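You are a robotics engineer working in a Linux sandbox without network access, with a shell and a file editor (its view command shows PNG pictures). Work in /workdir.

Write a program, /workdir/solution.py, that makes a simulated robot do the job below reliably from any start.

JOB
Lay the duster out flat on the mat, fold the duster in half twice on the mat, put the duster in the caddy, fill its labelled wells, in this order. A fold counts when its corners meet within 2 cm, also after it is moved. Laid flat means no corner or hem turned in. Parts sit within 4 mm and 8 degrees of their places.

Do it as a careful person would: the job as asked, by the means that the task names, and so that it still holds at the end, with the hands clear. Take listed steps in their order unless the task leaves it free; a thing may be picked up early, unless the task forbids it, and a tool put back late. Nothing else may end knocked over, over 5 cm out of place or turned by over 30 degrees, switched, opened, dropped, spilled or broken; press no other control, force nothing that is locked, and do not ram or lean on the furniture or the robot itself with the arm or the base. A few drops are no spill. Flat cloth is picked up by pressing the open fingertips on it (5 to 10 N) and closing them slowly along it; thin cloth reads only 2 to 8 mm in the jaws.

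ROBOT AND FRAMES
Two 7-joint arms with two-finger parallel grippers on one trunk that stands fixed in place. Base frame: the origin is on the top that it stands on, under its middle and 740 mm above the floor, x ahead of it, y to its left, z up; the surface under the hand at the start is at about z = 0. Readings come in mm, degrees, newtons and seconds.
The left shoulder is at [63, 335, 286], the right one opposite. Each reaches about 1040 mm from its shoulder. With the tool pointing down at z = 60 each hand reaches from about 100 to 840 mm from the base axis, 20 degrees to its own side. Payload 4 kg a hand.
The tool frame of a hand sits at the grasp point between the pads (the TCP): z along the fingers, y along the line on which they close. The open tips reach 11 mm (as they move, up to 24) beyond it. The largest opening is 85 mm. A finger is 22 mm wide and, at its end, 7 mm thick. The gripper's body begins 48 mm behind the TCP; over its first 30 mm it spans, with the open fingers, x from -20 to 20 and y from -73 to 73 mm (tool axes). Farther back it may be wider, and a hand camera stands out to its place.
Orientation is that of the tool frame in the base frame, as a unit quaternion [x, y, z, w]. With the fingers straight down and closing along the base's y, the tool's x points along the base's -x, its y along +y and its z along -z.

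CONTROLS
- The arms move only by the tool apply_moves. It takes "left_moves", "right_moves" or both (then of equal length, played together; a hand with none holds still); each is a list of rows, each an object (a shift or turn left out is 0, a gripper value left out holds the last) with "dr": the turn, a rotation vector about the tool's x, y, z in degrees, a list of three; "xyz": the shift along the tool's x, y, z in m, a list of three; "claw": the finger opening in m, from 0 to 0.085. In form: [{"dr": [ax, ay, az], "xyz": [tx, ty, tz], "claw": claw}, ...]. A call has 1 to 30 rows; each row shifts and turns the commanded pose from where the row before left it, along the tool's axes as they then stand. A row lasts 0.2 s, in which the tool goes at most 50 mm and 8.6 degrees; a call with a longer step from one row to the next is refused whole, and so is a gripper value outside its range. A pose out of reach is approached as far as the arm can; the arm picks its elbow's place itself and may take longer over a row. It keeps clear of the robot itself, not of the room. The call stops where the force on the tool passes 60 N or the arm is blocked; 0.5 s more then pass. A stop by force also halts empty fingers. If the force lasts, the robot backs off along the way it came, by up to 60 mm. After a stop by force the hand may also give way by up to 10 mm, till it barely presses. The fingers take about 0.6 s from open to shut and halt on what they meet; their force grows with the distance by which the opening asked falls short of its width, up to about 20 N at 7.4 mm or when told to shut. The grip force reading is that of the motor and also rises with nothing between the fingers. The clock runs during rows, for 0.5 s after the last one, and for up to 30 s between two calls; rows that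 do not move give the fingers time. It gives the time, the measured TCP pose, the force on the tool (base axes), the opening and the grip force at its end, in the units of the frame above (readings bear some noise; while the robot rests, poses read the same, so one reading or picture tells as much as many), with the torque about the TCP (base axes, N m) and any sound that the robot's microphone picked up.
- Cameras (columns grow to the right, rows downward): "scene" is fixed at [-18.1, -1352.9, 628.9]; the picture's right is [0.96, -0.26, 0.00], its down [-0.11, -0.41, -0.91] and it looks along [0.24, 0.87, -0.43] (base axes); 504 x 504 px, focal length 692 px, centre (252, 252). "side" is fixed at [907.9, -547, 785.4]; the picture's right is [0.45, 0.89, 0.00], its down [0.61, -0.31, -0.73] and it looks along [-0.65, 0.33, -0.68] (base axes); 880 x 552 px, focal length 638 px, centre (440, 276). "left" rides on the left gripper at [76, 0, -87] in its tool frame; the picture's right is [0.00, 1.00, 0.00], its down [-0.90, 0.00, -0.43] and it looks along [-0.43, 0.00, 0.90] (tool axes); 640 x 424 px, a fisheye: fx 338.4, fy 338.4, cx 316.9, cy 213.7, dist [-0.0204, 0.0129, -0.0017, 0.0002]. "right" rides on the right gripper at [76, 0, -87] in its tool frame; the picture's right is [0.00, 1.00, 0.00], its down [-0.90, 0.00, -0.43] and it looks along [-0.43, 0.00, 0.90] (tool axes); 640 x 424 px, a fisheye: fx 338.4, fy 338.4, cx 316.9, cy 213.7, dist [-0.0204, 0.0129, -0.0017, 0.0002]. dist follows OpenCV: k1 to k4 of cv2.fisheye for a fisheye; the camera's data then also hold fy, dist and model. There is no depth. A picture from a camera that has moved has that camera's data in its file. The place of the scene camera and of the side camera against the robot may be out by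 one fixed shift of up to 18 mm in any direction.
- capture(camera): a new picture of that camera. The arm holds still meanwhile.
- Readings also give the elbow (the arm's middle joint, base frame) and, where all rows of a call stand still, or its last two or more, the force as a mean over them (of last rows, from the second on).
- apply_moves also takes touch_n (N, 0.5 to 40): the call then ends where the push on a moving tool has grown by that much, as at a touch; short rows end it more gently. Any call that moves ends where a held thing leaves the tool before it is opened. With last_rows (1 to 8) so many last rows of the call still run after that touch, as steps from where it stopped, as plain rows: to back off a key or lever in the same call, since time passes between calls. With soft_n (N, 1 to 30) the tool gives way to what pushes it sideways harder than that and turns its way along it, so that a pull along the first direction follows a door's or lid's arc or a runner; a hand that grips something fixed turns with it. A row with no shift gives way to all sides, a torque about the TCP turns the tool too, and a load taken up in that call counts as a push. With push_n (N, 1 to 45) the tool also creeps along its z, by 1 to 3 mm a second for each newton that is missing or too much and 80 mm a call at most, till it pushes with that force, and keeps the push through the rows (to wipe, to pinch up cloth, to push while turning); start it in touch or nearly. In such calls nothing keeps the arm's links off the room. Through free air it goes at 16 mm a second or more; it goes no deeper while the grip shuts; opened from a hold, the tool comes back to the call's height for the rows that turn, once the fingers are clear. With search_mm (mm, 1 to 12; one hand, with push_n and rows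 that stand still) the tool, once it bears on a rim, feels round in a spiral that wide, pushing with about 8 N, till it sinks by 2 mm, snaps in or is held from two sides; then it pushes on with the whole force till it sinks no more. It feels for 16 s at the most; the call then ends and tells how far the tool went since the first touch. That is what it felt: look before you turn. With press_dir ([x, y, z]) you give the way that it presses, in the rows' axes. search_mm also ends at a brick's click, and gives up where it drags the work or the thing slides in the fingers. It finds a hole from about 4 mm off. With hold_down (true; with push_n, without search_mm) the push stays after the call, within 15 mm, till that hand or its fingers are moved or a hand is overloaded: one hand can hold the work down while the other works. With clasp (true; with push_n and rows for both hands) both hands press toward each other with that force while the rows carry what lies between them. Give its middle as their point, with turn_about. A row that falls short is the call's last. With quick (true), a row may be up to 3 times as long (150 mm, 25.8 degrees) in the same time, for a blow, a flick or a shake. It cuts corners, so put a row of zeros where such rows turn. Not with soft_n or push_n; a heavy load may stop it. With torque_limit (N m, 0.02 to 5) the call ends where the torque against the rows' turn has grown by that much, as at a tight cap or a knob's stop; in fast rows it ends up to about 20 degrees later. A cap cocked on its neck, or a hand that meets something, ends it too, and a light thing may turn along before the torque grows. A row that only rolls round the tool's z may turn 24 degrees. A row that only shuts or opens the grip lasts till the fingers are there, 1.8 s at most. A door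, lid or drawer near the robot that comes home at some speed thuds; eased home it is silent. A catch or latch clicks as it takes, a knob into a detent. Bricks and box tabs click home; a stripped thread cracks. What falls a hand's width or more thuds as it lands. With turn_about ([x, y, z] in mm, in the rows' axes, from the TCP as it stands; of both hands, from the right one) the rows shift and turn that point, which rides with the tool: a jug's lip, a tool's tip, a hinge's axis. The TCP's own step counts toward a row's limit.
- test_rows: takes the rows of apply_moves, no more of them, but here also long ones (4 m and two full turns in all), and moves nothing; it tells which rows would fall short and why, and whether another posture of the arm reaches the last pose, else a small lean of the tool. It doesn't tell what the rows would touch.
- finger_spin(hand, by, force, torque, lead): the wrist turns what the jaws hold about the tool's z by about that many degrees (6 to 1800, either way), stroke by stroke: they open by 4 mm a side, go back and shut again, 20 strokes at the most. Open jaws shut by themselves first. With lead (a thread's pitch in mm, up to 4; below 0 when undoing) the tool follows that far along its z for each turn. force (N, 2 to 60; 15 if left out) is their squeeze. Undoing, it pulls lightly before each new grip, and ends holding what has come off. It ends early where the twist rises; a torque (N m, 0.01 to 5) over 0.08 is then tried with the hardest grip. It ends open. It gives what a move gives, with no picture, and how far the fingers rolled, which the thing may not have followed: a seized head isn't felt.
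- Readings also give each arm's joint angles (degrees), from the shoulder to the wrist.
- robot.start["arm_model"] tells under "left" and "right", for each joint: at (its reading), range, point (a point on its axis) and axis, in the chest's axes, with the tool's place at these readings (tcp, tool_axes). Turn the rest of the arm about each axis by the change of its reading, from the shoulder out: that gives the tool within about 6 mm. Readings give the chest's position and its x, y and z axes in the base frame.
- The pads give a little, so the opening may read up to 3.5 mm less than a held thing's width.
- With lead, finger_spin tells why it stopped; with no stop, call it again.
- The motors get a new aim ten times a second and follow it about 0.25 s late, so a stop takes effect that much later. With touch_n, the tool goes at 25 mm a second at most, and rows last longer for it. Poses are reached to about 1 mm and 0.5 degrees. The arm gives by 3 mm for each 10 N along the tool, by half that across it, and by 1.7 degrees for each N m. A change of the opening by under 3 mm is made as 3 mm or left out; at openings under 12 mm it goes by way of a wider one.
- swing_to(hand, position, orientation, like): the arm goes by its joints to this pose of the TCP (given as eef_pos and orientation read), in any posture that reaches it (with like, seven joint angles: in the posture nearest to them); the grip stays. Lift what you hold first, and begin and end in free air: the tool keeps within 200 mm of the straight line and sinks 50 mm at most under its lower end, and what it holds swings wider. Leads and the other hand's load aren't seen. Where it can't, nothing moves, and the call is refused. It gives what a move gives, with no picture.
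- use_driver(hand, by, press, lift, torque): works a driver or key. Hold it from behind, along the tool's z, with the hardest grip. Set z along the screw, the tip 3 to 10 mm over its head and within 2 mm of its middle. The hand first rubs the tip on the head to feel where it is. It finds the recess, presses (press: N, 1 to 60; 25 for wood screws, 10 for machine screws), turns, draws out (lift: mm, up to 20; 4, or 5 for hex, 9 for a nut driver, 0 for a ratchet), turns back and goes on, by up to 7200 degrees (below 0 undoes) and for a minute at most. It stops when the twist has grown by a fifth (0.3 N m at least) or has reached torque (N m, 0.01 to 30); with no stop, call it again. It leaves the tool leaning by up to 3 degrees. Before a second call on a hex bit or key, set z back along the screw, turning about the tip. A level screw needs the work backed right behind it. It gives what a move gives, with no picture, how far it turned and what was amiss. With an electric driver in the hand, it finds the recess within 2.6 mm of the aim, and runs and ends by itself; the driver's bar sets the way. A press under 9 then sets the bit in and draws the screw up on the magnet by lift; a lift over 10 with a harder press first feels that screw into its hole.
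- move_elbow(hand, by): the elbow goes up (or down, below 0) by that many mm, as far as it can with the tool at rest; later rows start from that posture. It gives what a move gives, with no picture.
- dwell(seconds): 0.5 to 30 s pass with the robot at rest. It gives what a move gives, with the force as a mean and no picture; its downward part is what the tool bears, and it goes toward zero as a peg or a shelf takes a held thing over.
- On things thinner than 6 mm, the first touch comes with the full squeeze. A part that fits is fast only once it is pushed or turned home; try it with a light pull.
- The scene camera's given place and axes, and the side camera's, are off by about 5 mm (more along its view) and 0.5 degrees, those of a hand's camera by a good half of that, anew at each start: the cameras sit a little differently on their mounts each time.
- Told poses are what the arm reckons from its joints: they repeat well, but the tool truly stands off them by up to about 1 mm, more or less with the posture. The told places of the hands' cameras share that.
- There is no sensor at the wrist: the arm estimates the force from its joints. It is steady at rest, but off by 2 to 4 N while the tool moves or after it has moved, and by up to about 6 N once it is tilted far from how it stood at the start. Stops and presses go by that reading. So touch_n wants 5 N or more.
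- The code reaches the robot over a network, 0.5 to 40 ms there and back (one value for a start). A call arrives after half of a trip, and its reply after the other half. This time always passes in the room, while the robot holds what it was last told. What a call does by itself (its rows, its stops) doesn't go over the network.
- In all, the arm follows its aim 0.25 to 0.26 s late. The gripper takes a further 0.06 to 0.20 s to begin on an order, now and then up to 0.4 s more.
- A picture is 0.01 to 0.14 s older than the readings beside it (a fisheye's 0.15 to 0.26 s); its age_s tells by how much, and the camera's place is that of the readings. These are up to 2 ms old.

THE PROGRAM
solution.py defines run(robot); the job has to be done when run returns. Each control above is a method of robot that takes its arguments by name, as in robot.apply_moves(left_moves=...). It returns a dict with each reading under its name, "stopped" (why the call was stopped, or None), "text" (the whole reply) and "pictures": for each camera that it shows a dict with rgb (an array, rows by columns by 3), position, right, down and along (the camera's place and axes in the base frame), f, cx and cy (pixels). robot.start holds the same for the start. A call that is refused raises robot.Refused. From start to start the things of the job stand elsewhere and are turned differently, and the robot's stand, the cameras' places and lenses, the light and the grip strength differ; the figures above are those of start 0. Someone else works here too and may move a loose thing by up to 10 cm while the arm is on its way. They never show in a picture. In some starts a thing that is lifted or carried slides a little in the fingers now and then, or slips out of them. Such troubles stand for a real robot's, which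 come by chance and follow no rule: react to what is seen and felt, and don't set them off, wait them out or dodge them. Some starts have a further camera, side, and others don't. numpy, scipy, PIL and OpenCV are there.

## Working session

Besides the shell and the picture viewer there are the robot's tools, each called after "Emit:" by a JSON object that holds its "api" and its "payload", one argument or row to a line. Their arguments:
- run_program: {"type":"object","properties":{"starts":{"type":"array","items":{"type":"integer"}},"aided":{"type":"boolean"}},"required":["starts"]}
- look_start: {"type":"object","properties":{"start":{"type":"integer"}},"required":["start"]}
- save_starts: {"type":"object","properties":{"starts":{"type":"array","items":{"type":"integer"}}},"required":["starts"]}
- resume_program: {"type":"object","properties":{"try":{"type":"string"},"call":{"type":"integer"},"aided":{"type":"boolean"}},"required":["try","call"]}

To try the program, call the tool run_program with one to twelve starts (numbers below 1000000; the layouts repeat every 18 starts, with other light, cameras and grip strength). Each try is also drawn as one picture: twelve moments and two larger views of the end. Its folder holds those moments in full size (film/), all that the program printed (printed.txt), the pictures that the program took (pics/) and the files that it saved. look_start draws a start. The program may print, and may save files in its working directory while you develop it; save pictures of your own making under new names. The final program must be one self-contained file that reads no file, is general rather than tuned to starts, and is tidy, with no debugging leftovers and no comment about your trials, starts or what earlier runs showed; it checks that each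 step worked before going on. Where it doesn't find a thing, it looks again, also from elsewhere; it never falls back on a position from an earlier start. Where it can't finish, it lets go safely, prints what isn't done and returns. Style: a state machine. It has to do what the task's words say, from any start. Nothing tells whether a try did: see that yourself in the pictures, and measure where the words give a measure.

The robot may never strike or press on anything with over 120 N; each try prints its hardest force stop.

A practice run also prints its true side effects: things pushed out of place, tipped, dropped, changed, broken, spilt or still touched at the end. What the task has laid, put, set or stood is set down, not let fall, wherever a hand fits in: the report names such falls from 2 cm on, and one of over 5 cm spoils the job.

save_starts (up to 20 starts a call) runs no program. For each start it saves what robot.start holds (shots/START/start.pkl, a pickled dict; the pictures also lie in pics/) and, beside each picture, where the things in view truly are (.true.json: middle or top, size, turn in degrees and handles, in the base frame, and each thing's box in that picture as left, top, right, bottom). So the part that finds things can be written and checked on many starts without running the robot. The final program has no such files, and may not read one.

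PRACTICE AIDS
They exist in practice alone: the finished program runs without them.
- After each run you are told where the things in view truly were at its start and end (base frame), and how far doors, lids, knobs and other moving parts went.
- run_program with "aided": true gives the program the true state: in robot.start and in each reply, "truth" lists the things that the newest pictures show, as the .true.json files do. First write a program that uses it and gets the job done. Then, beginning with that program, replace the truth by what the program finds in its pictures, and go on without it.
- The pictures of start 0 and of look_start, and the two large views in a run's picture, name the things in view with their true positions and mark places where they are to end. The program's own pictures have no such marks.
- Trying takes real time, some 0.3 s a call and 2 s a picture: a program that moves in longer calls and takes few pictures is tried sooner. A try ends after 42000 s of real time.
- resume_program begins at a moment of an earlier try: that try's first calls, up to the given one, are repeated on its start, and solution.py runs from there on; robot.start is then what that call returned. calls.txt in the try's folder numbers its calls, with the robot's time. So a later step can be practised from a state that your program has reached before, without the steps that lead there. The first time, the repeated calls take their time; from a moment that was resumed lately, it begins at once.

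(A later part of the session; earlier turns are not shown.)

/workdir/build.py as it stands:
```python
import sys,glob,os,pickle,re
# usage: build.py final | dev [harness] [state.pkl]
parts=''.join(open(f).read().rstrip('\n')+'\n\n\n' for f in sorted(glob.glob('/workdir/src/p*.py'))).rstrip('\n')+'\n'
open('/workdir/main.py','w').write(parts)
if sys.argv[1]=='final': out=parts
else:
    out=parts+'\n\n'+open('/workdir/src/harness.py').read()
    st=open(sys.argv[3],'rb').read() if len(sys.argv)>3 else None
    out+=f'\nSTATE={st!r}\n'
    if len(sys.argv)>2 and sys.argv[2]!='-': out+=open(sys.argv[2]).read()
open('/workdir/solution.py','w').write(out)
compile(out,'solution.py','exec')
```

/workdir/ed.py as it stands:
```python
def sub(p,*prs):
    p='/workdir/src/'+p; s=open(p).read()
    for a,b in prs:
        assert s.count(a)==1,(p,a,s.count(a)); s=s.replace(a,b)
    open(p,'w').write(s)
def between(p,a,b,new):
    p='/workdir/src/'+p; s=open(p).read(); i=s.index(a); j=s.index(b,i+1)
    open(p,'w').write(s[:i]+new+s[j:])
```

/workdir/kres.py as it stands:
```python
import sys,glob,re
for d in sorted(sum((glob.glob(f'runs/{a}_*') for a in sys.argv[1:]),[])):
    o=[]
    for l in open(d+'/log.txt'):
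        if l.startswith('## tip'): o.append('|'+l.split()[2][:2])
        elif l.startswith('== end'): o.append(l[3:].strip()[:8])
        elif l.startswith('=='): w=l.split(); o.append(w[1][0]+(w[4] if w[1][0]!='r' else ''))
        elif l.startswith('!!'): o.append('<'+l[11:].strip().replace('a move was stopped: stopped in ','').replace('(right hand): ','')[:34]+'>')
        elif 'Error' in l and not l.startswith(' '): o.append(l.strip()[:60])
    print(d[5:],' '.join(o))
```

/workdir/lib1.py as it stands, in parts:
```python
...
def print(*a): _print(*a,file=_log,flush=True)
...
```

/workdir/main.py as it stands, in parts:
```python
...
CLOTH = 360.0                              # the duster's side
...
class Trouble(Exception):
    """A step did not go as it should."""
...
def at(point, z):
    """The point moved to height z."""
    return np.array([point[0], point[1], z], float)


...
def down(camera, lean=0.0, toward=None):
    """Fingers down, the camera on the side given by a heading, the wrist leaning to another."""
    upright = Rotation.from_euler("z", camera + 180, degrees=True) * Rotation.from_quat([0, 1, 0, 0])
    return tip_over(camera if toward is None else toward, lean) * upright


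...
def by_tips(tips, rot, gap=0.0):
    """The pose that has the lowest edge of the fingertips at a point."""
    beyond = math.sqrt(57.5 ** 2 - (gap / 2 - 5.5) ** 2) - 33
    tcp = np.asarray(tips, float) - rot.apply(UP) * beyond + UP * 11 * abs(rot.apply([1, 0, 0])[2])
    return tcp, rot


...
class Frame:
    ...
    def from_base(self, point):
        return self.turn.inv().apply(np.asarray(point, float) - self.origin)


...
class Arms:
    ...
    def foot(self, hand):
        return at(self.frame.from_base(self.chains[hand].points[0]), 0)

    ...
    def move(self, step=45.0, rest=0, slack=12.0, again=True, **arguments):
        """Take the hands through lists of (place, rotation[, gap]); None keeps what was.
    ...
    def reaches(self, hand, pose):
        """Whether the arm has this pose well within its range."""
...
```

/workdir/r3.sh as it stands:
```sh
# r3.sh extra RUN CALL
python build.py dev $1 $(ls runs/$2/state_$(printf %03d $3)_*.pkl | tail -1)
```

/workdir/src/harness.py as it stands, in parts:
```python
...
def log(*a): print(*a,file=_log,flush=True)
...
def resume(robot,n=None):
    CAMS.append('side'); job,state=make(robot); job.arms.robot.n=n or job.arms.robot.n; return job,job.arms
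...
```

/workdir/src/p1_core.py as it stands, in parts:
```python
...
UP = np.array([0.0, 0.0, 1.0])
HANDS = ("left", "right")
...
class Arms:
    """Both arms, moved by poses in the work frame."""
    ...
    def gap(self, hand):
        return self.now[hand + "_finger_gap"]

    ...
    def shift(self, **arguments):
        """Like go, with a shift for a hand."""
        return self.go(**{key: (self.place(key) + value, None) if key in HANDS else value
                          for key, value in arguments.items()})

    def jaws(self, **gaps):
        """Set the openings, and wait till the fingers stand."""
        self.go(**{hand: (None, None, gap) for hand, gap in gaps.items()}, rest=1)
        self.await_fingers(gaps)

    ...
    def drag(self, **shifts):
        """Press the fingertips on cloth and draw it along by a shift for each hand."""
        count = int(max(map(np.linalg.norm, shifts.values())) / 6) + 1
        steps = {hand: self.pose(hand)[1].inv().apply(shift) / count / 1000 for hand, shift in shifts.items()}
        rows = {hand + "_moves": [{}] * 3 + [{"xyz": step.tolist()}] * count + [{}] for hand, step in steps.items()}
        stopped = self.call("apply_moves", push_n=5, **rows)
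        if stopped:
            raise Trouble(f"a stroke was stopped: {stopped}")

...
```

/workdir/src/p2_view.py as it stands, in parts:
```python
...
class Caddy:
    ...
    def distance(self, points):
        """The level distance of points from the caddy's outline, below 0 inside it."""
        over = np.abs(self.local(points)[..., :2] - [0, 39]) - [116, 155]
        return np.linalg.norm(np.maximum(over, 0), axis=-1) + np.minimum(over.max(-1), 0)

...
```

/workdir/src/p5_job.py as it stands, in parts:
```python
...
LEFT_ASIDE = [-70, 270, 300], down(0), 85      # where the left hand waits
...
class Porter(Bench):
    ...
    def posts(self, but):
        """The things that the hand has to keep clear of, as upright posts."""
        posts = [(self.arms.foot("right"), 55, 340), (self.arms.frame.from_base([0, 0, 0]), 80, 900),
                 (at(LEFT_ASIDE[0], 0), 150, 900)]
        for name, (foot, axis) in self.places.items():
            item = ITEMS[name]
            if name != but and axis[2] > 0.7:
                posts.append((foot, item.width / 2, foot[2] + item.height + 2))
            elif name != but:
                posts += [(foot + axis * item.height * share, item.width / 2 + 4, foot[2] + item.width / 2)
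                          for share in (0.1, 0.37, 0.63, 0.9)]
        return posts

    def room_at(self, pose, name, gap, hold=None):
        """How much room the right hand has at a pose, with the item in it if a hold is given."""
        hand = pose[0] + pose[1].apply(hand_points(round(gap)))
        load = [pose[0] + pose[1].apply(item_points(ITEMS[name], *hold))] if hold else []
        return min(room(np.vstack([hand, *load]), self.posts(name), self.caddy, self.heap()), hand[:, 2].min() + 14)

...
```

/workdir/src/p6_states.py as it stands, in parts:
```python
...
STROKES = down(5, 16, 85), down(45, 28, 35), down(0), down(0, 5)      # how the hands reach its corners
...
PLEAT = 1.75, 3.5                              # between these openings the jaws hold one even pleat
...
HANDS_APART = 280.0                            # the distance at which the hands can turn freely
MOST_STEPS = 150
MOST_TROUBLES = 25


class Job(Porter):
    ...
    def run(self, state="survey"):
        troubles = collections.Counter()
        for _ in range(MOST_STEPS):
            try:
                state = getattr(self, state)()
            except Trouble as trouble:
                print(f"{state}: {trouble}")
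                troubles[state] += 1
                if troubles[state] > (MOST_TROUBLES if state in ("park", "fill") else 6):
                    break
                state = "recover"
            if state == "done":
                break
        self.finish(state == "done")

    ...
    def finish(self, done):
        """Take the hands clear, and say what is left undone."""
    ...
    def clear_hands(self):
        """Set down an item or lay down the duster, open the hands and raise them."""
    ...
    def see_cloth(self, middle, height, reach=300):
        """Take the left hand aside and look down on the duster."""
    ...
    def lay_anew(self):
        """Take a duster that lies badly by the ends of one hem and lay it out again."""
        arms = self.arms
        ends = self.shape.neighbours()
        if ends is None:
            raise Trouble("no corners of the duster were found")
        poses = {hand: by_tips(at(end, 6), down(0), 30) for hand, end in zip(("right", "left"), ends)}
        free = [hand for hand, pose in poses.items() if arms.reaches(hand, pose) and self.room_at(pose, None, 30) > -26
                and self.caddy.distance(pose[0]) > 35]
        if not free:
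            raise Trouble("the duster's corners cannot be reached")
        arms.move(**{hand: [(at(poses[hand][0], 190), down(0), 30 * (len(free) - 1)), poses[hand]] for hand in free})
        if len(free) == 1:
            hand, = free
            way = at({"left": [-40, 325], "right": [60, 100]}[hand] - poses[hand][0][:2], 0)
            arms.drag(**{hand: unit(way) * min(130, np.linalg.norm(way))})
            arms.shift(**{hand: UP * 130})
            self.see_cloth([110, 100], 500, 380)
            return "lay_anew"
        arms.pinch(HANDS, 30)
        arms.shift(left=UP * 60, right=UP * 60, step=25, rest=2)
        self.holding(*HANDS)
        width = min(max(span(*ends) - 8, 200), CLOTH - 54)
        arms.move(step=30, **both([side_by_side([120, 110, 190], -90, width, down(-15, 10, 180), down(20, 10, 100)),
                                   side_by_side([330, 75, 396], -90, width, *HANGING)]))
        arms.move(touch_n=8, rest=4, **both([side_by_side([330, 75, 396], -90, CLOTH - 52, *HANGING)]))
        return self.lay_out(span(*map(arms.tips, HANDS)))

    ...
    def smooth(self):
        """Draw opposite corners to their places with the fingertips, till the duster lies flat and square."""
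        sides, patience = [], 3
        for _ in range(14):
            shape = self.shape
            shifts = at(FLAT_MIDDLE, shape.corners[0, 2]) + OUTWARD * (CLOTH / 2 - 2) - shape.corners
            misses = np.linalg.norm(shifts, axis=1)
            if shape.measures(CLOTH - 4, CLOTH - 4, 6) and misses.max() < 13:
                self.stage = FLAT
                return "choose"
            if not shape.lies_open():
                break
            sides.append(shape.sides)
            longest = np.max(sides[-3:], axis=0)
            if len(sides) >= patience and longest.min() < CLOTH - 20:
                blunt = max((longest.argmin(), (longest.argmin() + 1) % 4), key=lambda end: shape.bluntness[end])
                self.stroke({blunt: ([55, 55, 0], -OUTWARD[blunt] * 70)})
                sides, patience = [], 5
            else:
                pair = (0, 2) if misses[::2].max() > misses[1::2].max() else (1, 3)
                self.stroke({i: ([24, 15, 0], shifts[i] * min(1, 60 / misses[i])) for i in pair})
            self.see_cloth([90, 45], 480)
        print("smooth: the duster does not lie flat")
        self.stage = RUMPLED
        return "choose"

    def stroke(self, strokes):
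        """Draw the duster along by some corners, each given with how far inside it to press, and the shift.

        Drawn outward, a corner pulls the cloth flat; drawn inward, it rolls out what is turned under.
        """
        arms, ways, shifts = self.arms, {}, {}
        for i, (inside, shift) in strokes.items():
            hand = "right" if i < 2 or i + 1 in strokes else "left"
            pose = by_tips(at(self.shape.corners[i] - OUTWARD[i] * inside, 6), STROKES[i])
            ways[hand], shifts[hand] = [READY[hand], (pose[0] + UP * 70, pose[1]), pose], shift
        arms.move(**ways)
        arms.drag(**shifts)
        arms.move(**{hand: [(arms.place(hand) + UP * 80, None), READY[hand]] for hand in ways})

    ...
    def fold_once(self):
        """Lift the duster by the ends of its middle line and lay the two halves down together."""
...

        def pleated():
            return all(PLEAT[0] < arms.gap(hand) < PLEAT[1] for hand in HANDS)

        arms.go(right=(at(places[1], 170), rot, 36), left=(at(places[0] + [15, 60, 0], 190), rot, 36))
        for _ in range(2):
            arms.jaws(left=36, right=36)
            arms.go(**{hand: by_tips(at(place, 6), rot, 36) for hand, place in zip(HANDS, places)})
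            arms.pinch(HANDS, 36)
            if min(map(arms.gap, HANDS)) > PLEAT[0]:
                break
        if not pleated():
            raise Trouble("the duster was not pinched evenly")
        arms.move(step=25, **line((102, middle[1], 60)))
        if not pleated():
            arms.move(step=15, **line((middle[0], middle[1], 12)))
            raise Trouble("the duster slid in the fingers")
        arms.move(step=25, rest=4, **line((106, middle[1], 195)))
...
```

```bash
cd /workdir && cat > e1.py <<'E'
from ed import *
sub('p1_core.py',('[{}] * 3 + [{"xyz": step.tolist()}] * count','[{}] * 6 + [{"xyz": step.tolist()}] * count'),
('push_n=5, **rows)','push_n=6.5, **rows)'))
sub('p6_states.py',('OUTWARD[i] * inside, 6), STROKES[i])','OUTWARD[i] * inside, 4.5), STROKES[i])'))
E
python e1.py; cat > x6.py <<'E'
@guarded
def run(robot):
    global PLEAT
    job,arms=resume(robot); PLEAT=9,10
    old=Arms.pinch
    for op,push in((36,6),(30,6),(30,6),(25,6),(36,4),(30,6),(36,9)):
        def pinch(self,hands,opening):
            self.jaws(left=op,right=op); old(self,hands,op,push); log('## pinch',op,push,self.gap('left'),self.gap('right'))
            self.shift(left=UP*3,right=UP*3,rest=3); log('##   up3',self.gap('left'),self.gap('right'))
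            if max(map(self.gap,HANDS))>3: [self.robot.capture(camera=c) for c in HANDS]
        Arms.pinch=pinch
        try: job.fold_once()
        except Trouble: pass
        job.clear_hands(); job.see_cloth([90,45],480); job.smooth()
E
sh r3.sh x6.py 156_start1016 89
```

```text
(no output)
```

Emit:
{"api": "resume_program", "payload": {
  "try": "156_start1016",
  "call": 89,
  "aided": true
}}

```text
start 1016: the program ran to its end; ended at 535 s after 167 calls; force stops 0; side effects: none; picture: runs/157_start1016/film.png
truly, at the start (base frame, mm): duster middle [383.0, -504.0, 17.0], its own corners [[239.0, -530.0, 12.0], [396.0, -656.0, 5.0], [501.0, -534.0, 5.0], [354.0, -361.0, 5.0]], 35% lying open; mat top [110.0, -103.0, 2.0], turned 45.0 degrees; caddy top [381.0, -503.0, 4.0], turned 50.0 degrees; caddy middle [406.0, -473.0, 13.0], turned -40.0 degrees; tool oil dropper middle [200.0, -438.0, 54.0], turned -49.0 degrees; polish tin middle [222.0, -360.0, 23.0], turned 78.0 degrees; grease stick middle [164.0, -401.0, 40.0], turned -56.0 degrees; round brush middle [325.0, -264.0, 53.0], turned -43.0 degrees; deep twenty-four socket middle [584.0, -682.0, 33.0], turned -57.0 degrees; short thirty-two socket middle [524.0, -744.0, 19.0], turned 151.0 degrees; spark plug socket middle [641.0, -624.0, 32.0], turned -66.0 degrees; tall socket extension middle [638.0, -740.0, 63.0], turned -75.0 degrees; deep eighteen socket middle [576.0, -797.0, 33.0], turned 165.0 degrees; deep twenty-seven socket middle [698.0, -679.0, 33.0], turned -60.0 degrees; drive adaptor middle [705.0, -565.0, 20.0], turned -58.0 degrees; short twenty-four socket middle [756.0, -619.0, 19.0], turned 175.0 degrees
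truly, at the end (base frame, mm): duster middle [202.0, -126.0, 3.0], its own corners [[-56.0, -126.0, 3.0], [198.0, -378.0, 1.0], [449.0, -130.0, 1.0], [195.0, 125.0, 3.0]], 100% lying open; mat top [110.0, -103.0, 2.0], turned 45.0 degrees; caddy top [381.0, -503.0, 4.0], turned 50.0 degrees; caddy middle [406.0, -473.0, 13.0], turned -40.0 degrees; tool oil dropper middle [629.0, -181.0, 54.0], turned -49.0 degrees; polish tin middle [679.0, -264.0, 23.0], turned 154.0 degrees; grease stick middle [577.0, -132.0, 40.0], turned 169.0 degrees; round brush middle [711.0, -335.0, 53.0], turned -43.0 degrees
```

```bash
cd /workdir; grep '##\|cloth \[\|Error' runs/157_*/log.txt | cut -c1-110
```

```text
## pinch 36 6 2.3 4.3
##   up3 2.3 2.3
## pinch 36 6 2.3 4.9
##   up3 2.3 2.3
   cloth [[-97, -113], [256, -109], [264, 189], [-85, 207]] sides [352.4 297.8 349.5 320.6] area 0.835 blunt [
   cloth [[-94, -131], [262, -117], [261, 224], [-93, 215]] sides [356.7 340.5 354.5 346.7] area 0.934 blunt [
   cloth [[-97, -129], [259, -129], [263, 225], [-93, 224]] sides [355.5 353.5 356.  353.4] area 0.961 blunt [
## pinch 30 6 2.3 2.3
##   up3 2.3 2.3
## pinch 30 6 2.3 3.6
##   up3 2.3 2.3
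   cloth [[-90, -120], [262, -105], [269, 190], [-83, 213]] sides [352.7 294.6 352.7 333.5] area 0.847 blunt [
   cloth [[-94, -131], [263, -117], [261, 225], [-93, 218]] sides [357.3 341.8 354.  349. ] area 0.942 blunt [
   cloth [[-96, -129], [259, -127], [262, 226], [-94, 225]] sides [355.  353.1 356.  354.3] area 0.961 blunt [
## pinch 30 6 2.3 5.2
##   up3 2.3 2.0
## pinch 30 6 2.3 4.3
##   up3 2.3 2.3
   cloth [[-102, -105], [252, -114], [257, 207], [-95, 198]] sides [354.7 321.2 352.5 303.2] area 0.845 blunt 
   cloth [[-91, -134], [265, -120], [260, 225], [-94, 211]] sides [356.3 344.1 355.1 345.8] area 0.943 blunt [
   cloth [[-97, -131], [258, -131], [263, 222], [-93, 223]] sides [354.5 353.3 356.4 354.1] area 0.96 blunt [1
## pinch 25 6 1.6 1.6
##   up3 1.6 1.6
## pinch 25 6 2.0 1.6
##   up3 2.0 1.6
   cloth [[-102, -106], [255, -117], [270, 212], [-85, 217]] sides [357.1 329.6 355.3 323.3] area 0.892 blunt 
   cloth [[-93, -133], [262, -120], [262, 225], [-90, 219]] sides [355.3 345.3 352.4 352.4] area 0.945 blunt [
   cloth [[-97, -131], [259, -130], [263, 223], [-93, 223]] sides [356.  353.3 355.5 354. ] area 0.965 blunt [
## pinch 36 4 2.3 2.3
##   up3 2.3 2.3
## pinch 36 4 2.3 2.3
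##   up3 2.3 2.3
   cloth [[-99, -100], [258, -102], [264, 189], [-92, 188]] sides [357.4 291.  356.  288.4] area 0.794 blunt [
   cloth [[-99, -127], [258, -131], [263, 222], [-92, 223]] sides [356.5 353.3 355.1 350.2] area 0.961 blunt [
## pinch 30 6 2.3 2.0
##   up3 2.3 2.0
## pinch 30 6 2.3 2.0
##   up3 2.3 2.0
   cloth [[-98, -106], [258, -114], [260, 211], [-94, 202]] sides [355.9 324.9 354.7 307.9] area 0.866 blunt [
   cloth [[-93, -132], [263, -122], [258, 224], [-96, 207]] sides [356.1 345.4 354.3 339.4] area 0.933 blunt [
   cloth [[-95, -128], [260, -130], [265, 222], [-91, 224]] sides [354.5 352.3 355.5 352.3] area 0.958 blunt [
## pinch 36 9 4.3 2.3
##   up3 2.3 2.3
## pinch 36 9 5.9 7.6
##   up3 2.3 3.6
   cloth [[-91, -115], [266, -102], [268, 195], [-86, 205]] sides [356.6 297.5 353.6 320.3] area 0.842 blunt [
   cloth [[-98, -129], [258, -128], [260, 223], [-97, 223]] sides [355.1 351.4 356.7 352.4] area 0.959 blunt [
```

```bash
cd /workdir && cat > t4.py <<'E'
import glob,re,sys
for d in sum((sorted(glob.glob(f'runs/{a}_*')) for a in sys.argv[1:]),[]):
    st='';o={'fold_twice':[],'put_in':[],'spread':[]}
    for l in open(d+'/log.txt'):
        if l.startswith('=='): st=l.split()[1]
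        m=re.match(r'#(\d+) t=(\S+) ap (.) .* gap=(\S+)',l)
        if m and st in o and float(m[4])<12 and m[3]==('l' if st=='fold_twice' else 'r'): o[st].append(m[4])
    print(d[5:],*[k[:4]+' '+' '.join(v[:5]) for k,v in o.items()])
E
python t4.py 143 144 151
```

```text
143_start0 fold 6.5 2.8 2.8 2.8 2.8 put_ 4.5 3.5 3.5 3.5 spre 2.8 2.8 2.8 2.8 2.8
143_start14 fold 7.2 4.4 4.4 4.4 4.4 put_ 4.0 4.0 4.0 4.0 spre 2.8 2.8 2.8 2.8 2.8
143_start19 fold 7.7 4.3 4.3 4.3 4.3 put_ 10.3 9.6 9.6 9.6 spre 2.4 1.9 1.9 1.9 1.9
143_start21 fold 7.2 6.0 4.0 4.0 4.0 put_ 5.6 5.6 5.2 5.2 spre 2.0 2.0 2.0 2.0 2.0
143_start22 fold 7.9 4.0 4.0 4.0 4.0 put_ 5.9 3.2 3.2 3.2 spre 2.0 2.0 2.0 2.0 2.0
143_start23 fold 7.8 5.5 5.2 5.5 5.5 put_ 8.5 7.0 3.7 3.7 spre 3.0 3.0 3.0 2.2 2.2
143_start28 fold 6.8 6.0 6.0 6.0 6.0 put_ 6.8 3.6 3.6 3.6 spre 2.0 2.0 2.0 2.0 2.0
143_start29 fold 7.6 4.9 4.9 4.9 4.9 put_ 10.4 10.1 3.6 3.6 spre 2.9 2.3 2.3 2.3 2.3
143_start33 fold 3.1 3.1 3.1 3.1 3.1 put_ 7.5 3.9 3.9 3.9 spre 8.3 8.3 8.3 8.1 8.1
143_start34 fold 7.2 4.6 2.7 2.7 3.0 put_  spre 2.3 2.3 2.3 2.3 2.3
143_start35 fold 10.9 9.5 3.1 2.7 2.7 put_  spre 2.0 2.0 2.0 2.0 2.0
143_start9 fold  put_  spre 2.0 2.0 2.0 2.0 2.0
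144_start0 fold 8.0 6.0 6.0 6.0 6.0 put_ 4.8 4.8 4.8 4.8 spre 2.5 2.5 2.5 2.5 2.5
144_start29 fold 3.6 3.6 3.2 3.2 3.2 put_ 8.8 7.6 7.2 7.2 spre 2.9 2.9 2.9 2.9 2.9
144_start34 fold 7.2 6.1 6.1 6.1 6.1 put_ 8.7 7.6 7.2 4.2 spre 3.0 2.3 2.3 2.3 2.3
144_start35 fold  put_  spre 3.1 3.1 0.0 1.4 0.0
144_start36 fold 6.3 6.1 6.1 6.1 6.1 put_ 11.5 11.5 spre 3.6 2.7 2.7 2.7 2.7
144_start38 fold  put_  spre 
144_start42 fold 4.8 4.1 4.1 4.1 4.1 put_ 4.8 4.8 4.8 4.8 spre 6.9 6.9 6.9 2.4 2.4
144_start43 fold 6.9 5.6 5.6 5.6 6.0 put_ 5.2 5.2 5.2 5.2 spre 2.0 2.0 2.0 2.0 2.0
144_start44 fold 7.1 6.3 6.1 6.3 6.3 put_ 6.1 4.0 4.0 4.0 spre 2.3 2.3 2.3 2.3 2.3
144_start9 fold 7.2 4.0 4.0 4.0 4.0 put_ 5.6 5.2 5.2 5.2 spre 2.8 2.0 2.0 2.0 2.0
151_start45 fold 7.1 6.0 6.0 6.0 6.0 put_ 5.6 4.4 4.4 4.4 spre 7.7 7.7 7.7 7.1 7.1
151_start46 fold 7.0 6.4 6.1 6.4 6.4 put_ 7.7 5.1 5.1 5.1 spre 2.9 2.9 2.9 2.9 2.9
151_start47 fold 6.3 6.1 6.1 6.1 6.1 put_ 4.0 3.6 3.6 3.6 spre 2.1 2.1 2.1 2.1 2.1
151_start48 fold 6.4 6.0 5.5 5.5 6.0 put_ 8.1 4.4 4.4 4.4 spre 2.3 2.3 2.3 2.3 2.3
151_start49 fold 7.3 5.9 4.9 4.9 4.9 put_ 7.3 3.8 3.8 3.8 spre 2.4 2.4 2.4 2.4 2.4
151_start50 fold 4.8 4.4 4.4 4.4 4.4 put_ 6.8 4.0 4.0 4.0 spre 2.4 2.4 2.4 2.4 2.4
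151_start51 fold 6.8 5.7 5.7 5.7 5.7 put_ 3.9 3.9 3.9 3.9 spre 3.1 2.9 2.9 3.1 3.1
151_start52 fold 6.7 6.4 6.1 6.4 6.4 put_ 7.2 5.6 5.6 5.6 spre 2.4 2.4 2.4 1.9 1.9
151_start53 fold 4.8 4.8 4.8 4.8 4.8 put_ 4.8 3.5 3.5 3.5 spre 2.9 2.9 2.9 2.9 2.9
151_start54 fold 6.9 4.4 4.4 4.4 4.4 put_ 3.9 3.9 3.9 3.9 spre 6.9 6.9 6.9 6.4 6.4
151_start55 fold 4.3 4.0 4.0 4.0 4.0 put_ 3.6 3.6 3.6 3.6 spre 2.4 2.4 2.4 2.4 2.4
151_start56 fold 8.5 4.8 4.8 4.8 4.8 put_ 8.1 6.0 6.0 5.6 spre 5.2 2.3 2.3 2.3 2.3
```

```bash
cd /workdir && cat > e1.py <<'E'
from ed import *
sub('p6_states.py',
('''            arms.pinch(HANDS, 36)
            if min''','''            arms.pinch(HANDS, 36, 5.5)
            arms.shift(left=UP * 3, right=UP * 3, rest=3)
            if min'''),
('''MOST_STEPS = 150
MOST_TROUBLES = 25
''','''MOST_VISITS = {"choose": 200, "recover": 50, "park": 40, "fill": 30}      # for other states: 8
'''),
('''            if len(sides) >= patience and longest.min() < CLOTH - 20:
                blunt = max((longest.argmin(), (longest.argmin() + 1) % 4), key=lambda end: shape.bluntness[end])
''','''            blunt = max((longest.argmin(), (longest.argmin() + 1) % 4), key=lambda end: shape.bluntness[end])
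            if len(sides) >= patience + 2 * (shape.bluntness[blunt] < 22) and longest.min() < CLOTH - 20:
'''),
('''        poses = {hand: by_tips(at(end, 6), down(0), 30) for hand, end in zip(("right", "left"), ends)}
        free = [hand for hand, pose in poses.items() if arms.reaches(hand, pose) and self.room_at(pose, None, 30) > -26
                and self.caddy.distance(pose[0]) > 35]
        if not free:
            raise Trouble("the duster's corners cannot be reached")
        arms.move(**{hand: [(at(poses[hand][0], 190), down(0), 30 * (len(free) - 1)), poses[hand]] for hand in free})
        if len(free) == 1:
            hand, = free
''','''        poses = {}
        for (hand, end), rot in itertools.product(zip(("right", "left"), ends), STROKES[:3]):
            pose = by_tips(at(end, 6), rot, 30)
            if arms.reaches(hand, pose) and self.room_at(pose, None, 30) > -26 and self.caddy.distance(end) > 35:
                poses[hand] = pose
        if not poses:
            raise Trouble("the duster's corners cannot be reached")
        arms.move(**{hand: [(at(place, 190), rot, 30 * (len(poses) - 1)), (place, rot)]
                     for hand, (place, rot) in poses.items()})
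        if len(poses) == 1:
            hand, = poses
'''))
between('p6_states.py','        troubles = collections.Counter()','        self.finish(state == "done")','''        visits = collections.Counter()
        while state != "done" and visits[state] < MOST_VISITS.get(state, 8):
            visits[state] += 1
            try:
                state = getattr(self, state)()
            except Trouble as trouble:
                print(f"{state}: {trouble}")
                state = "recover"
''')
sub('p5_job.py',('''        """The things that the hand has to keep clear of, as upright posts."""
        posts = [(self.arms.foot("right"), 55, 340), (self.arms.frame.from_base([0, 0, 0]), 80, 900),
                 (at(LEFT_ASIDE[0], 0), 150, 900)]
''','''        """What a hand has to keep clear of, as upright posts; but names the item that it works on."""
        posts = [(self.arms.foot("right"), 55, 340), (self.arms.frame.from_base([0, 0, 0]), 80, 900)]
        if but:
            posts.append((at(LEFT_ASIDE[0], 0), 150, 900))
'''))
E
python e1.py; python build.py dev k1.py
```

```text
(no output)
```

Emit:
{"api": "run_program", "payload": {
  "starts": [57,58,59,60,63,1018],
  "aided": true
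}}

```text
start 57: the program ran to its end; ended at 660 s after 345 calls; force stops 0; side effects: none; picture: runs/158_start57/film.png
truly, at the start (base frame, mm): duster middle [456.0, -515.0, 17.0], its own corners [[326.0, -582.0, 12.0], [513.0, -657.0, 5.0], [578.0, -510.0, 5.0], [387.0, -388.0, 5.0]], 35% lying open; mat top [110.0, -103.0, 2.0], turned 45.0 degrees; caddy top [454.0, -515.0, 4.0], turned 67.0 degrees; caddy middle [469.0, -479.0, 13.0], turned -23.0 degrees; tool oil dropper middle [194.0, -448.0, 54.0], turned -1.0 degrees; polish tin middle [360.0, -206.0, 24.0], turned 28.0 degrees; grease stick middle [229.0, -393.0, 40.0], turned -55.0 degrees; round brush middle [353.0, -293.0, 53.0], turned -21.0 degrees; deep twenty-four socket middle [584.0, -682.0, 33.0], turned -57.0 degrees; spark plug socket middle [641.0, -624.0, 32.0], turned -66.0 degrees; short thirty-two socket middle [524.0, -744.0, 19.0], turned 151.0 degrees; drive adaptor middle [705.0, -565.0, 20.0], turned -58.0 degrees; tall socket extension middle [638.0, -740.0, 63.0], turned -75.0 degrees; deep twenty-seven socket middle [698.0, -679.0, 33.0], turned -60.0 degrees; deep eighteen socket middle [576.0, -797.0, 33.0], turned 165.0 degrees
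truly, at the end (base frame, mm): duster middle [458.0, -515.0, 18.0], its own corners [[323.0, -572.0, 17.0], [514.0, -653.0, 5.0], [581.0, -514.0, 5.0], [392.0, -386.0, 5.0]], 34% lying open; mat top [110.0, -103.0, 2.0], turned 45.0 degrees; caddy top [460.0, -511.0, 4.0], turned 66.0 degrees; caddy middle [476.0, -475.0, 13.0], turned -24.0 degrees; tool oil dropper middle [446.0, -330.0, 58.0], turned -3.0 degrees; polish tin middle [505.0, -357.0, 27.0], turned 3.0 degrees; grease stick middle [559.0, -381.0, 44.0], turned 55.0 degrees; round brush middle [607.0, -402.0, 57.0], turned -36.0 degrees; drive adaptor middle [705.0, -565.0, 20.0], turned -58.0 degrees; spark plug socket middle [641.0, -624.0, 32.0], turned -66.0 degrees; short twenty-four socket middle [756.0, -619.0, 19.0], turned 175.0 degrees; deep twenty-four socket middle [584.0, -682.0, 33.0], turned -57.0 degrees; deep twenty-seven socket middle [698.0, -679.0, 33.0], turned -60.0 degrees; tall socket extension middle [638.0, -740.0, 63.0], turned -75.0 degrees; short thirty-two socket middle [524.0, -744.0, 19.0], turned 151.0 degrees; deep eighteen socket middle [576.0, -797.0, 33.0], turned 165.0 degrees

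start 58: the program ran to its end; ended at 910 s after 494 calls; force stops 0; side effects: none; picture: runs/158_start58/film.png
truly, at the start (base frame, mm): duster middle [392.0, -526.0, 17.0], its own corners [[246.0, -512.0, 12.0], [364.0, -676.0, 5.0], [498.0, -587.0, 5.0], [402.0, -381.0, 5.0]], 34% lying open; mat top [110.0, -103.0, 2.0], turned 45.0 degrees; caddy top [390.0, -525.0, 4.0], turned 34.0 degrees; caddy middle [423.0, -503.0, 13.0], turned -56.0 degrees; tool oil dropper middle [174.0, -436.0, 54.0], turned -32.0 degrees; polish tin middle [396.0, -255.0, 23.0], turned 71.0 degrees; grease stick middle [266.0, -404.0, 40.0], turned 110.0 degrees; round brush middle [287.0, -322.0, 53.0], turned -50.0 degrees; deep twenty-four socket middle [584.0, -682.0, 33.0], turned -57.0 degrees; spark plug socket middle [641.0, -624.0, 32.0], turned -66.0 degrees; short thirty-two socket middle [524.0, -744.0, 19.0], turned 151.0 degrees; tall socket extension middle [638.0, -740.0, 63.0], turned -75.0 degrees; drive adaptor middle [705.0, -565.0, 20.0], turned -58.0 degrees
truly, at the end (base frame, mm): duster middle [392.0, -526.0, 17.0], its own corners [[246.0, -512.0, 12.0], [364.0, -676.0, 5.0], [498.0, -587.0, 5.0], [402.0, -381.0, 5.0]], 34% lying open; mat top [110.0, -103.0, 2.0], turned 45.0 degrees; caddy top [391.0, -525.0, 4.0], turned 34.0 degrees; caddy middle [423.0, -503.0, 13.0], turned -56.0 degrees; tool oil dropper middle [472.0, -363.0, 58.0], turned 179.0 degrees; polish tin middle [509.0, -415.0, 27.0], turned 104.0 degrees; grease stick middle [544.0, -465.0, 44.0], turned -157.0 degrees; round brush middle [573.0, -508.0, 57.0], turned -138.0 degrees; spark plug socket middle [641.0, -624.0, 32.0], turned -66.0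 degrees; drive adaptor middle [705.0, -565.0, 20.0], turned -58.0 degrees; deep twenty-four socket middle [584.0, -682.0, 33.0], turned -57.0 degrees; deep twenty-seven socket middle [698.0, -679.0, 33.0], turned -60.0 degrees; short twenty-four socket middle [756.0, -619.0, 19.0], turned 175.0 degrees; tall socket extension middle [638.0, -740.0, 63.0], turned -75.0 degrees; short thirty-two socket middle [524.0, -744.0, 19.0], turned 151.0 degrees; deep eighteen socket middle [576.0, -797.0, 33.0], turned 165.0 degrees

start 59: the program ran to its end; ended at 852 s after 416 calls; force stops 0; side effects: none; picture: runs/158_start59/film.png
truly, at the start (base frame, mm): duster middle [466.0, -448.0, 17.0], its own corners [[320.0, -467.0, 12.0], [471.0, -601.0, 5.0], [582.0, -484.0, 5.0], [443.0, -305.0, 5.0]], 35% lying open; mat top [110.0, -103.0, 2.0], turned 45.0 degrees; caddy top [463.0, -447.0, 4.0], turned 47.0 degrees; caddy middle [490.0, -419.0, 13.0], turned -43.0 degrees; tool oil dropper middle [228.0, -455.0, 54.0], turned -172.0 degrees; polish tin middle [323.0, -252.0, 24.0], turned -44.0 degrees; grease stick middle [263.0, -380.0, 40.0], turned 171.0 degrees; round brush middle [295.0, -304.0, 53.0], turned -50.0 degrees; deep twenty-four socket middle [584.0, -682.0, 33.0], turned -57.0 degrees; short thirty-two socket middle [524.0, -744.0, 19.0], turned 151.0 degrees; tall socket extension middle [638.0, -740.0, 63.0], turned -75.0 degrees; spark plug socket middle [641.0, -624.0, 32.0], turned -66.0 degrees; deep eighteen socket middle [576.0, -797.0, 33.0], turned 165.0 degrees; deep twenty-seven socket middle [698.0, -679.0, 33.0], turned -60.0 degrees; drive adaptor middle [705.0, -565.0, 20.0], turned -58.0 degrees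; short twenty-four socket middle [756.0, -619.0, 19.0], turned 175.0 degrees
truly, at the end (base frame, mm): duster middle [466.0, -449.0, 17.0], its own corners [[318.0, -466.0, 12.0], [472.0, -603.0, 5.0], [583.0, -485.0, 5.0], [443.0, -306.0, 5.0]], 35% lying open; mat top [110.0, -103.0, 2.0], turned 45.0 degrees; caddy top [464.0, -448.0, 4.0], turned 47.0 degrees; caddy middle [491.0, -420.0, 13.0], turned -43.0 degrees; tool oil dropper middle [508.0, -273.0, 58.0], turned 167.0 degrees; polish tin middle [730.0, -316.0, 23.0], turned -41.0 degrees; grease stick middle [508.0, -163.0, 40.0], turned -107.0 degrees; round brush middle [706.0, -144.0, 13.0], turned 46.0 degrees; drive adaptor middle [705.0, -565.0, 20.0], turned -58.0 degrees

start 60: the program ran to its end; ended at 573 s after 312 calls; force stops 0; side effects: none; picture: runs/158_start60/film.png
truly, at the start (base frame, mm): duster middle [397.0, -514.0, 17.0], its own corners [[255.0, -551.0, 12.0], [421.0, -664.0, 5.0], [517.0, -535.0, 5.0], [356.0, -374.0, 5.0]], 35% lying open; mat top [110.0, -103.0, 2.0], turned 45.0 degrees; caddy top [394.0, -513.0, 4.0], turned 54.0 degrees; caddy middle [417.0, -481.0, 13.0], turned -36.0 degrees; tool oil dropper middle [256.0, -383.0, 54.0], turned 10.0 degrees; polish tin middle [415.0, -163.0, 24.0], turned 163.0 degrees; grease stick middle [164.0, -302.0, 42.0], turned 2.0 degrees; round brush middle [323.0, -303.0, 53.0], turned -28.0 degrees; deep twenty-four socket middle [584.0, -682.0, 33.0], turned -57.0 degrees; spark plug socket middle [641.0, -624.0, 32.0], turned -66.0 degrees; short thirty-two socket middle [524.0, -744.0, 19.0], turned 151.0 degrees; tall socket extension middle [638.0, -740.0, 63.0], turned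 -75.0 degrees
truly, at the end (base frame, mm): duster middle [397.0, -514.0, 17.0], its own corners [[255.0, -550.0, 12.0], [421.0, -665.0, 5.0], [517.0, -535.0, 5.0], [357.0, -374.0, 5.0]], 35% lying open; mat top [110.0, -103.0, 2.0], turned 45.0 degrees; caddy top [395.0, -513.0, 4.0], turned 54.0 degrees; caddy middle [417.0, -481.0, 13.0], turned -36.0 degrees; tool oil dropper middle [417.0, -334.0, 58.0], turned -60.0 degrees; polish tin middle [469.0, -370.0, 27.0], turned 140.0 degrees; grease stick middle [518.0, 88.0, 15.0], turned 56.0 degrees; round brush middle [560.0, -311.0, 53.0], turned -103.0 degrees; spark plug socket middle [641.0, -624.0, 32.0], turned -66.0 degrees; deep twenty-four socket middle [584.0, -682.0, 33.0], turned -57.0 degrees

start 63: the program ran to its end; ended at 501 s after 281 calls; force stops 0; side effects: none; picture: runs/158_start63/film.png
truly, at the start (base frame, mm): duster middle [409.0, -511.0, 17.0], its own corners [[263.0, -524.0, 12.0], [407.0, -664.0, 5.0], [523.0, -552.0, 5.0], [393.0, -367.0, 5.0]], 35% lying open; mat top [110.0, -103.0, 2.0], turned 45.0 degrees; caddy top [407.0, -510.0, 4.0], turned 45.0 degrees; caddy middle [434.0, -483.0, 13.0], turned -45.0 degrees; tool oil dropper middle [206.0, -420.0, 54.0], turned -105.0 degrees; polish tin middle [362.0, -257.0, 23.0], turned 96.0 degrees; grease stick middle [258.0, -356.0, 40.0], turned -135.0 degrees; round brush middle [316.0, -374.0, 53.0], turned -57.0 degrees; deep twenty-four socket middle [584.0, -682.0, 33.0], turned -57.0 degrees; spark plug socket middle [641.0, -624.0, 32.0], turned -66.0 degrees; short thirty-two socket middle [524.0, -744.0, 19.0], turned 151.0 degrees; tall socket extension middle [638.0, -740.0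, 63.0], turned -75.0 degrees
truly, at the end (base frame, mm): duster middle [406.0, -499.0, 17.0], its own corners [[250.0, -491.0, 9.0], [401.0, -648.0, 5.0], [523.0, -541.0, 5.0], [401.0, -362.0, 5.0]], 35% lying open; mat top [110.0, -103.0, 2.0], turned 45.0 degrees; caddy top [407.0, -495.0, 4.0], turned 43.0 degrees; caddy middle [436.0, -469.0, 13.0], turned -47.0 degrees; tool oil dropper middle [630.0, -179.0, 54.0], turned 162.0 degrees; polish tin middle [733.0, -317.0, 23.0], turned 99.0 degrees; grease stick middle [613.0, -265.0, 40.0], turned -8.0 degrees; round brush middle [699.0, -175.0, 53.0], turned 45.0 degrees; drive adaptor middle [705.0, -565.0, 20.0], turned -58.0 degrees; spark plug socket middle [641.0, -624.0, 32.0], turned -66.0 degrees

start 1018: the program ran to its end; ended at 366 s after 206 calls; force stops 0; side effects: none; picture: runs/158_start1018/film.png
truly, at the start (base frame, mm): duster middle [475.0, -422.0, 17.0], its own corners [[329.0, -411.0, 12.0], [450.0, -572.0, 5.0], [582.0, -480.0, 5.0], [482.0, -276.0, 5.0]], 34% lying open; mat top [110.0, -103.0, 2.0], turned 45.0 degrees; caddy top [473.0, -420.0, 4.0], turned 36.0 degrees; caddy middle [505.0, -398.0, 13.0], turned -54.0 degrees; tool oil dropper middle [239.0, -440.0, 54.0], turned -92.0 degrees; polish tin middle [356.0, -237.0, 23.0], turned -18.0 degrees; grease stick middle [458.0, -188.0, 40.0], turned -69.0 degrees; round brush middle [283.0, -365.0, 53.0], turned -75.0 degrees; deep twenty-four socket middle [584.0, -682.0, 33.0], turned -57.0 degrees; short thirty-two socket middle [524.0, -744.0, 19.0], turned 151.0 degrees; spark plug socket middle [641.0, -624.0, 32.0], turned -66.0 degrees; tall socket extension middle [638.0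, -740.0, 63.0], turned -75.0 degrees; deep eighteen socket middle [576.0, -797.0, 33.0], turned 165.0 degrees; drive adaptor middle [705.0, -565.0, 20.0], turned -58.0 degrees; deep twenty-seven socket middle [698.0, -679.0, 33.0], turned -60.0 degrees; short twenty-four socket middle [756.0, -619.0, 19.0], turned 175.0 degrees
truly, at the end (base frame, mm): duster middle [474.0, -423.0, 17.0], its own corners [[327.0, -412.0, 12.0], [449.0, -575.0, 5.0], [582.0, -481.0, 5.0], [480.0, -278.0, 5.0]], 35% lying open; mat top [110.0, -103.0, 2.0], turned 45.0 degrees; caddy top [472.0, -422.0, 4.0], turned 36.0 degrees; caddy middle [504.0, -399.0, 13.0], turned -54.0 degrees; tool oil dropper middle [577.0, -127.0, 54.0], turned 145.0 degrees; polish tin middle [680.0, -264.0, 23.0], turned -34.0 degrees; grease stick middle [730.0, -314.0, 40.0], turned -71.0 degrees; round brush middle [653.0, -216.0, 41.0], turned 45.0 degrees; drive adaptor middle [705.0, -565.0, 20.0], turned -58.0 degrees; spark plug socket middle [641.0, -624.0, 32.0], turned -66.0 degrees; short twenty-four socket middle [756.0, -619.0, 19.0], turned 175.0 degrees
```

```bash
cd /workdir; python kres.py 158
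```

```text
158_start1018 s0 |gr r p27 p40 p53 p66 |br r p94 p107 p120 |oi r p148 |br r p180 p182 p184 p186 p188 p190 p192 p194 p196 p198 p200 p202 p204 SystemError: stuck
158_start57 s0 |br r p25 p38 p53 p67 |oi r |gr r p109 p122 |br r p148 p160 f176 |br r p204 p217 p219 f232 |gr r p261 f274 |br r p303 f317 <a swing was stopped: stopped the a> r f328 end ok [
158_start58 s0 r p21 <row 15 the held thing left the too> r p39 <row 5 the held thing left the tool> r p58 p71 p84 p97 |br r p125 <the hand met something at the brus> r p140 <the hand met something at the brus> r p155 p168 p181 |oi r p211 |gr r p237 p250 f263 |gr r p292 f305 <the polish is not in the hand> r f324 |gr r p352 <row 29 the held thing left the too> r p369 f382 |br r p414 f427 <row 13 the held thing left the too> r f448 f463 f478 end ok [
158_start59 s0 |br r p26 <row 8 the held thing left the tool> r p45 <row 6 the held thing left the tool> r p63 p76 p90 p103 p117 <a move fell short of its pose> r p130 p144 |br r p172 p185 |br r p214 p227 |gr r <a move was refused: it found no wa> r p259 p273 p286 f300 |br r p329 r p343 r p356 r p370 r p383 r p397 r p410 SystemError: stuck
158_start60 s0 |br r p25 p38 p53 p67 |br r p97 |oi r p125 p139 |gr r p166 p179 f193 |br r p222 f235 |gr r p263 <the grease cannot be reached> r p271 <the grease cannot be reached> r p279 <the grease cannot be reached> r p287 <the grease cannot be reached> r p296 <the grease cannot be reached> r p304 <the grease cannot be reached> r p312 <the grease cannot be reached> SystemError: stuck
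158_start63 s0 |br r p26 <row 22 the held thing left the too> r p45 p58 <row 4 the held thing left the tool> r p76 p89 <row 3 the arm was blocked (upper a> r p102 |oi r p132 p145 p158 p160 |oi r p188 |gr r p214 f227 <a move fell short of its pose> r <a move fell short of its pose> r <a move fell short of its pose> r <a move fell short of its pose> r <a move fell short of its pose> r <a move fell short of its pose> r <a move fell short of its pose> r <a move fell short of its pose> r <a move fell short of its pose> r <a move fell short of its pose> r <a move fell short of its pose> r <a move fell short of its pose> r <a move fell short of its pose> r <a move fell short of its pose> SystemError: stuck
```

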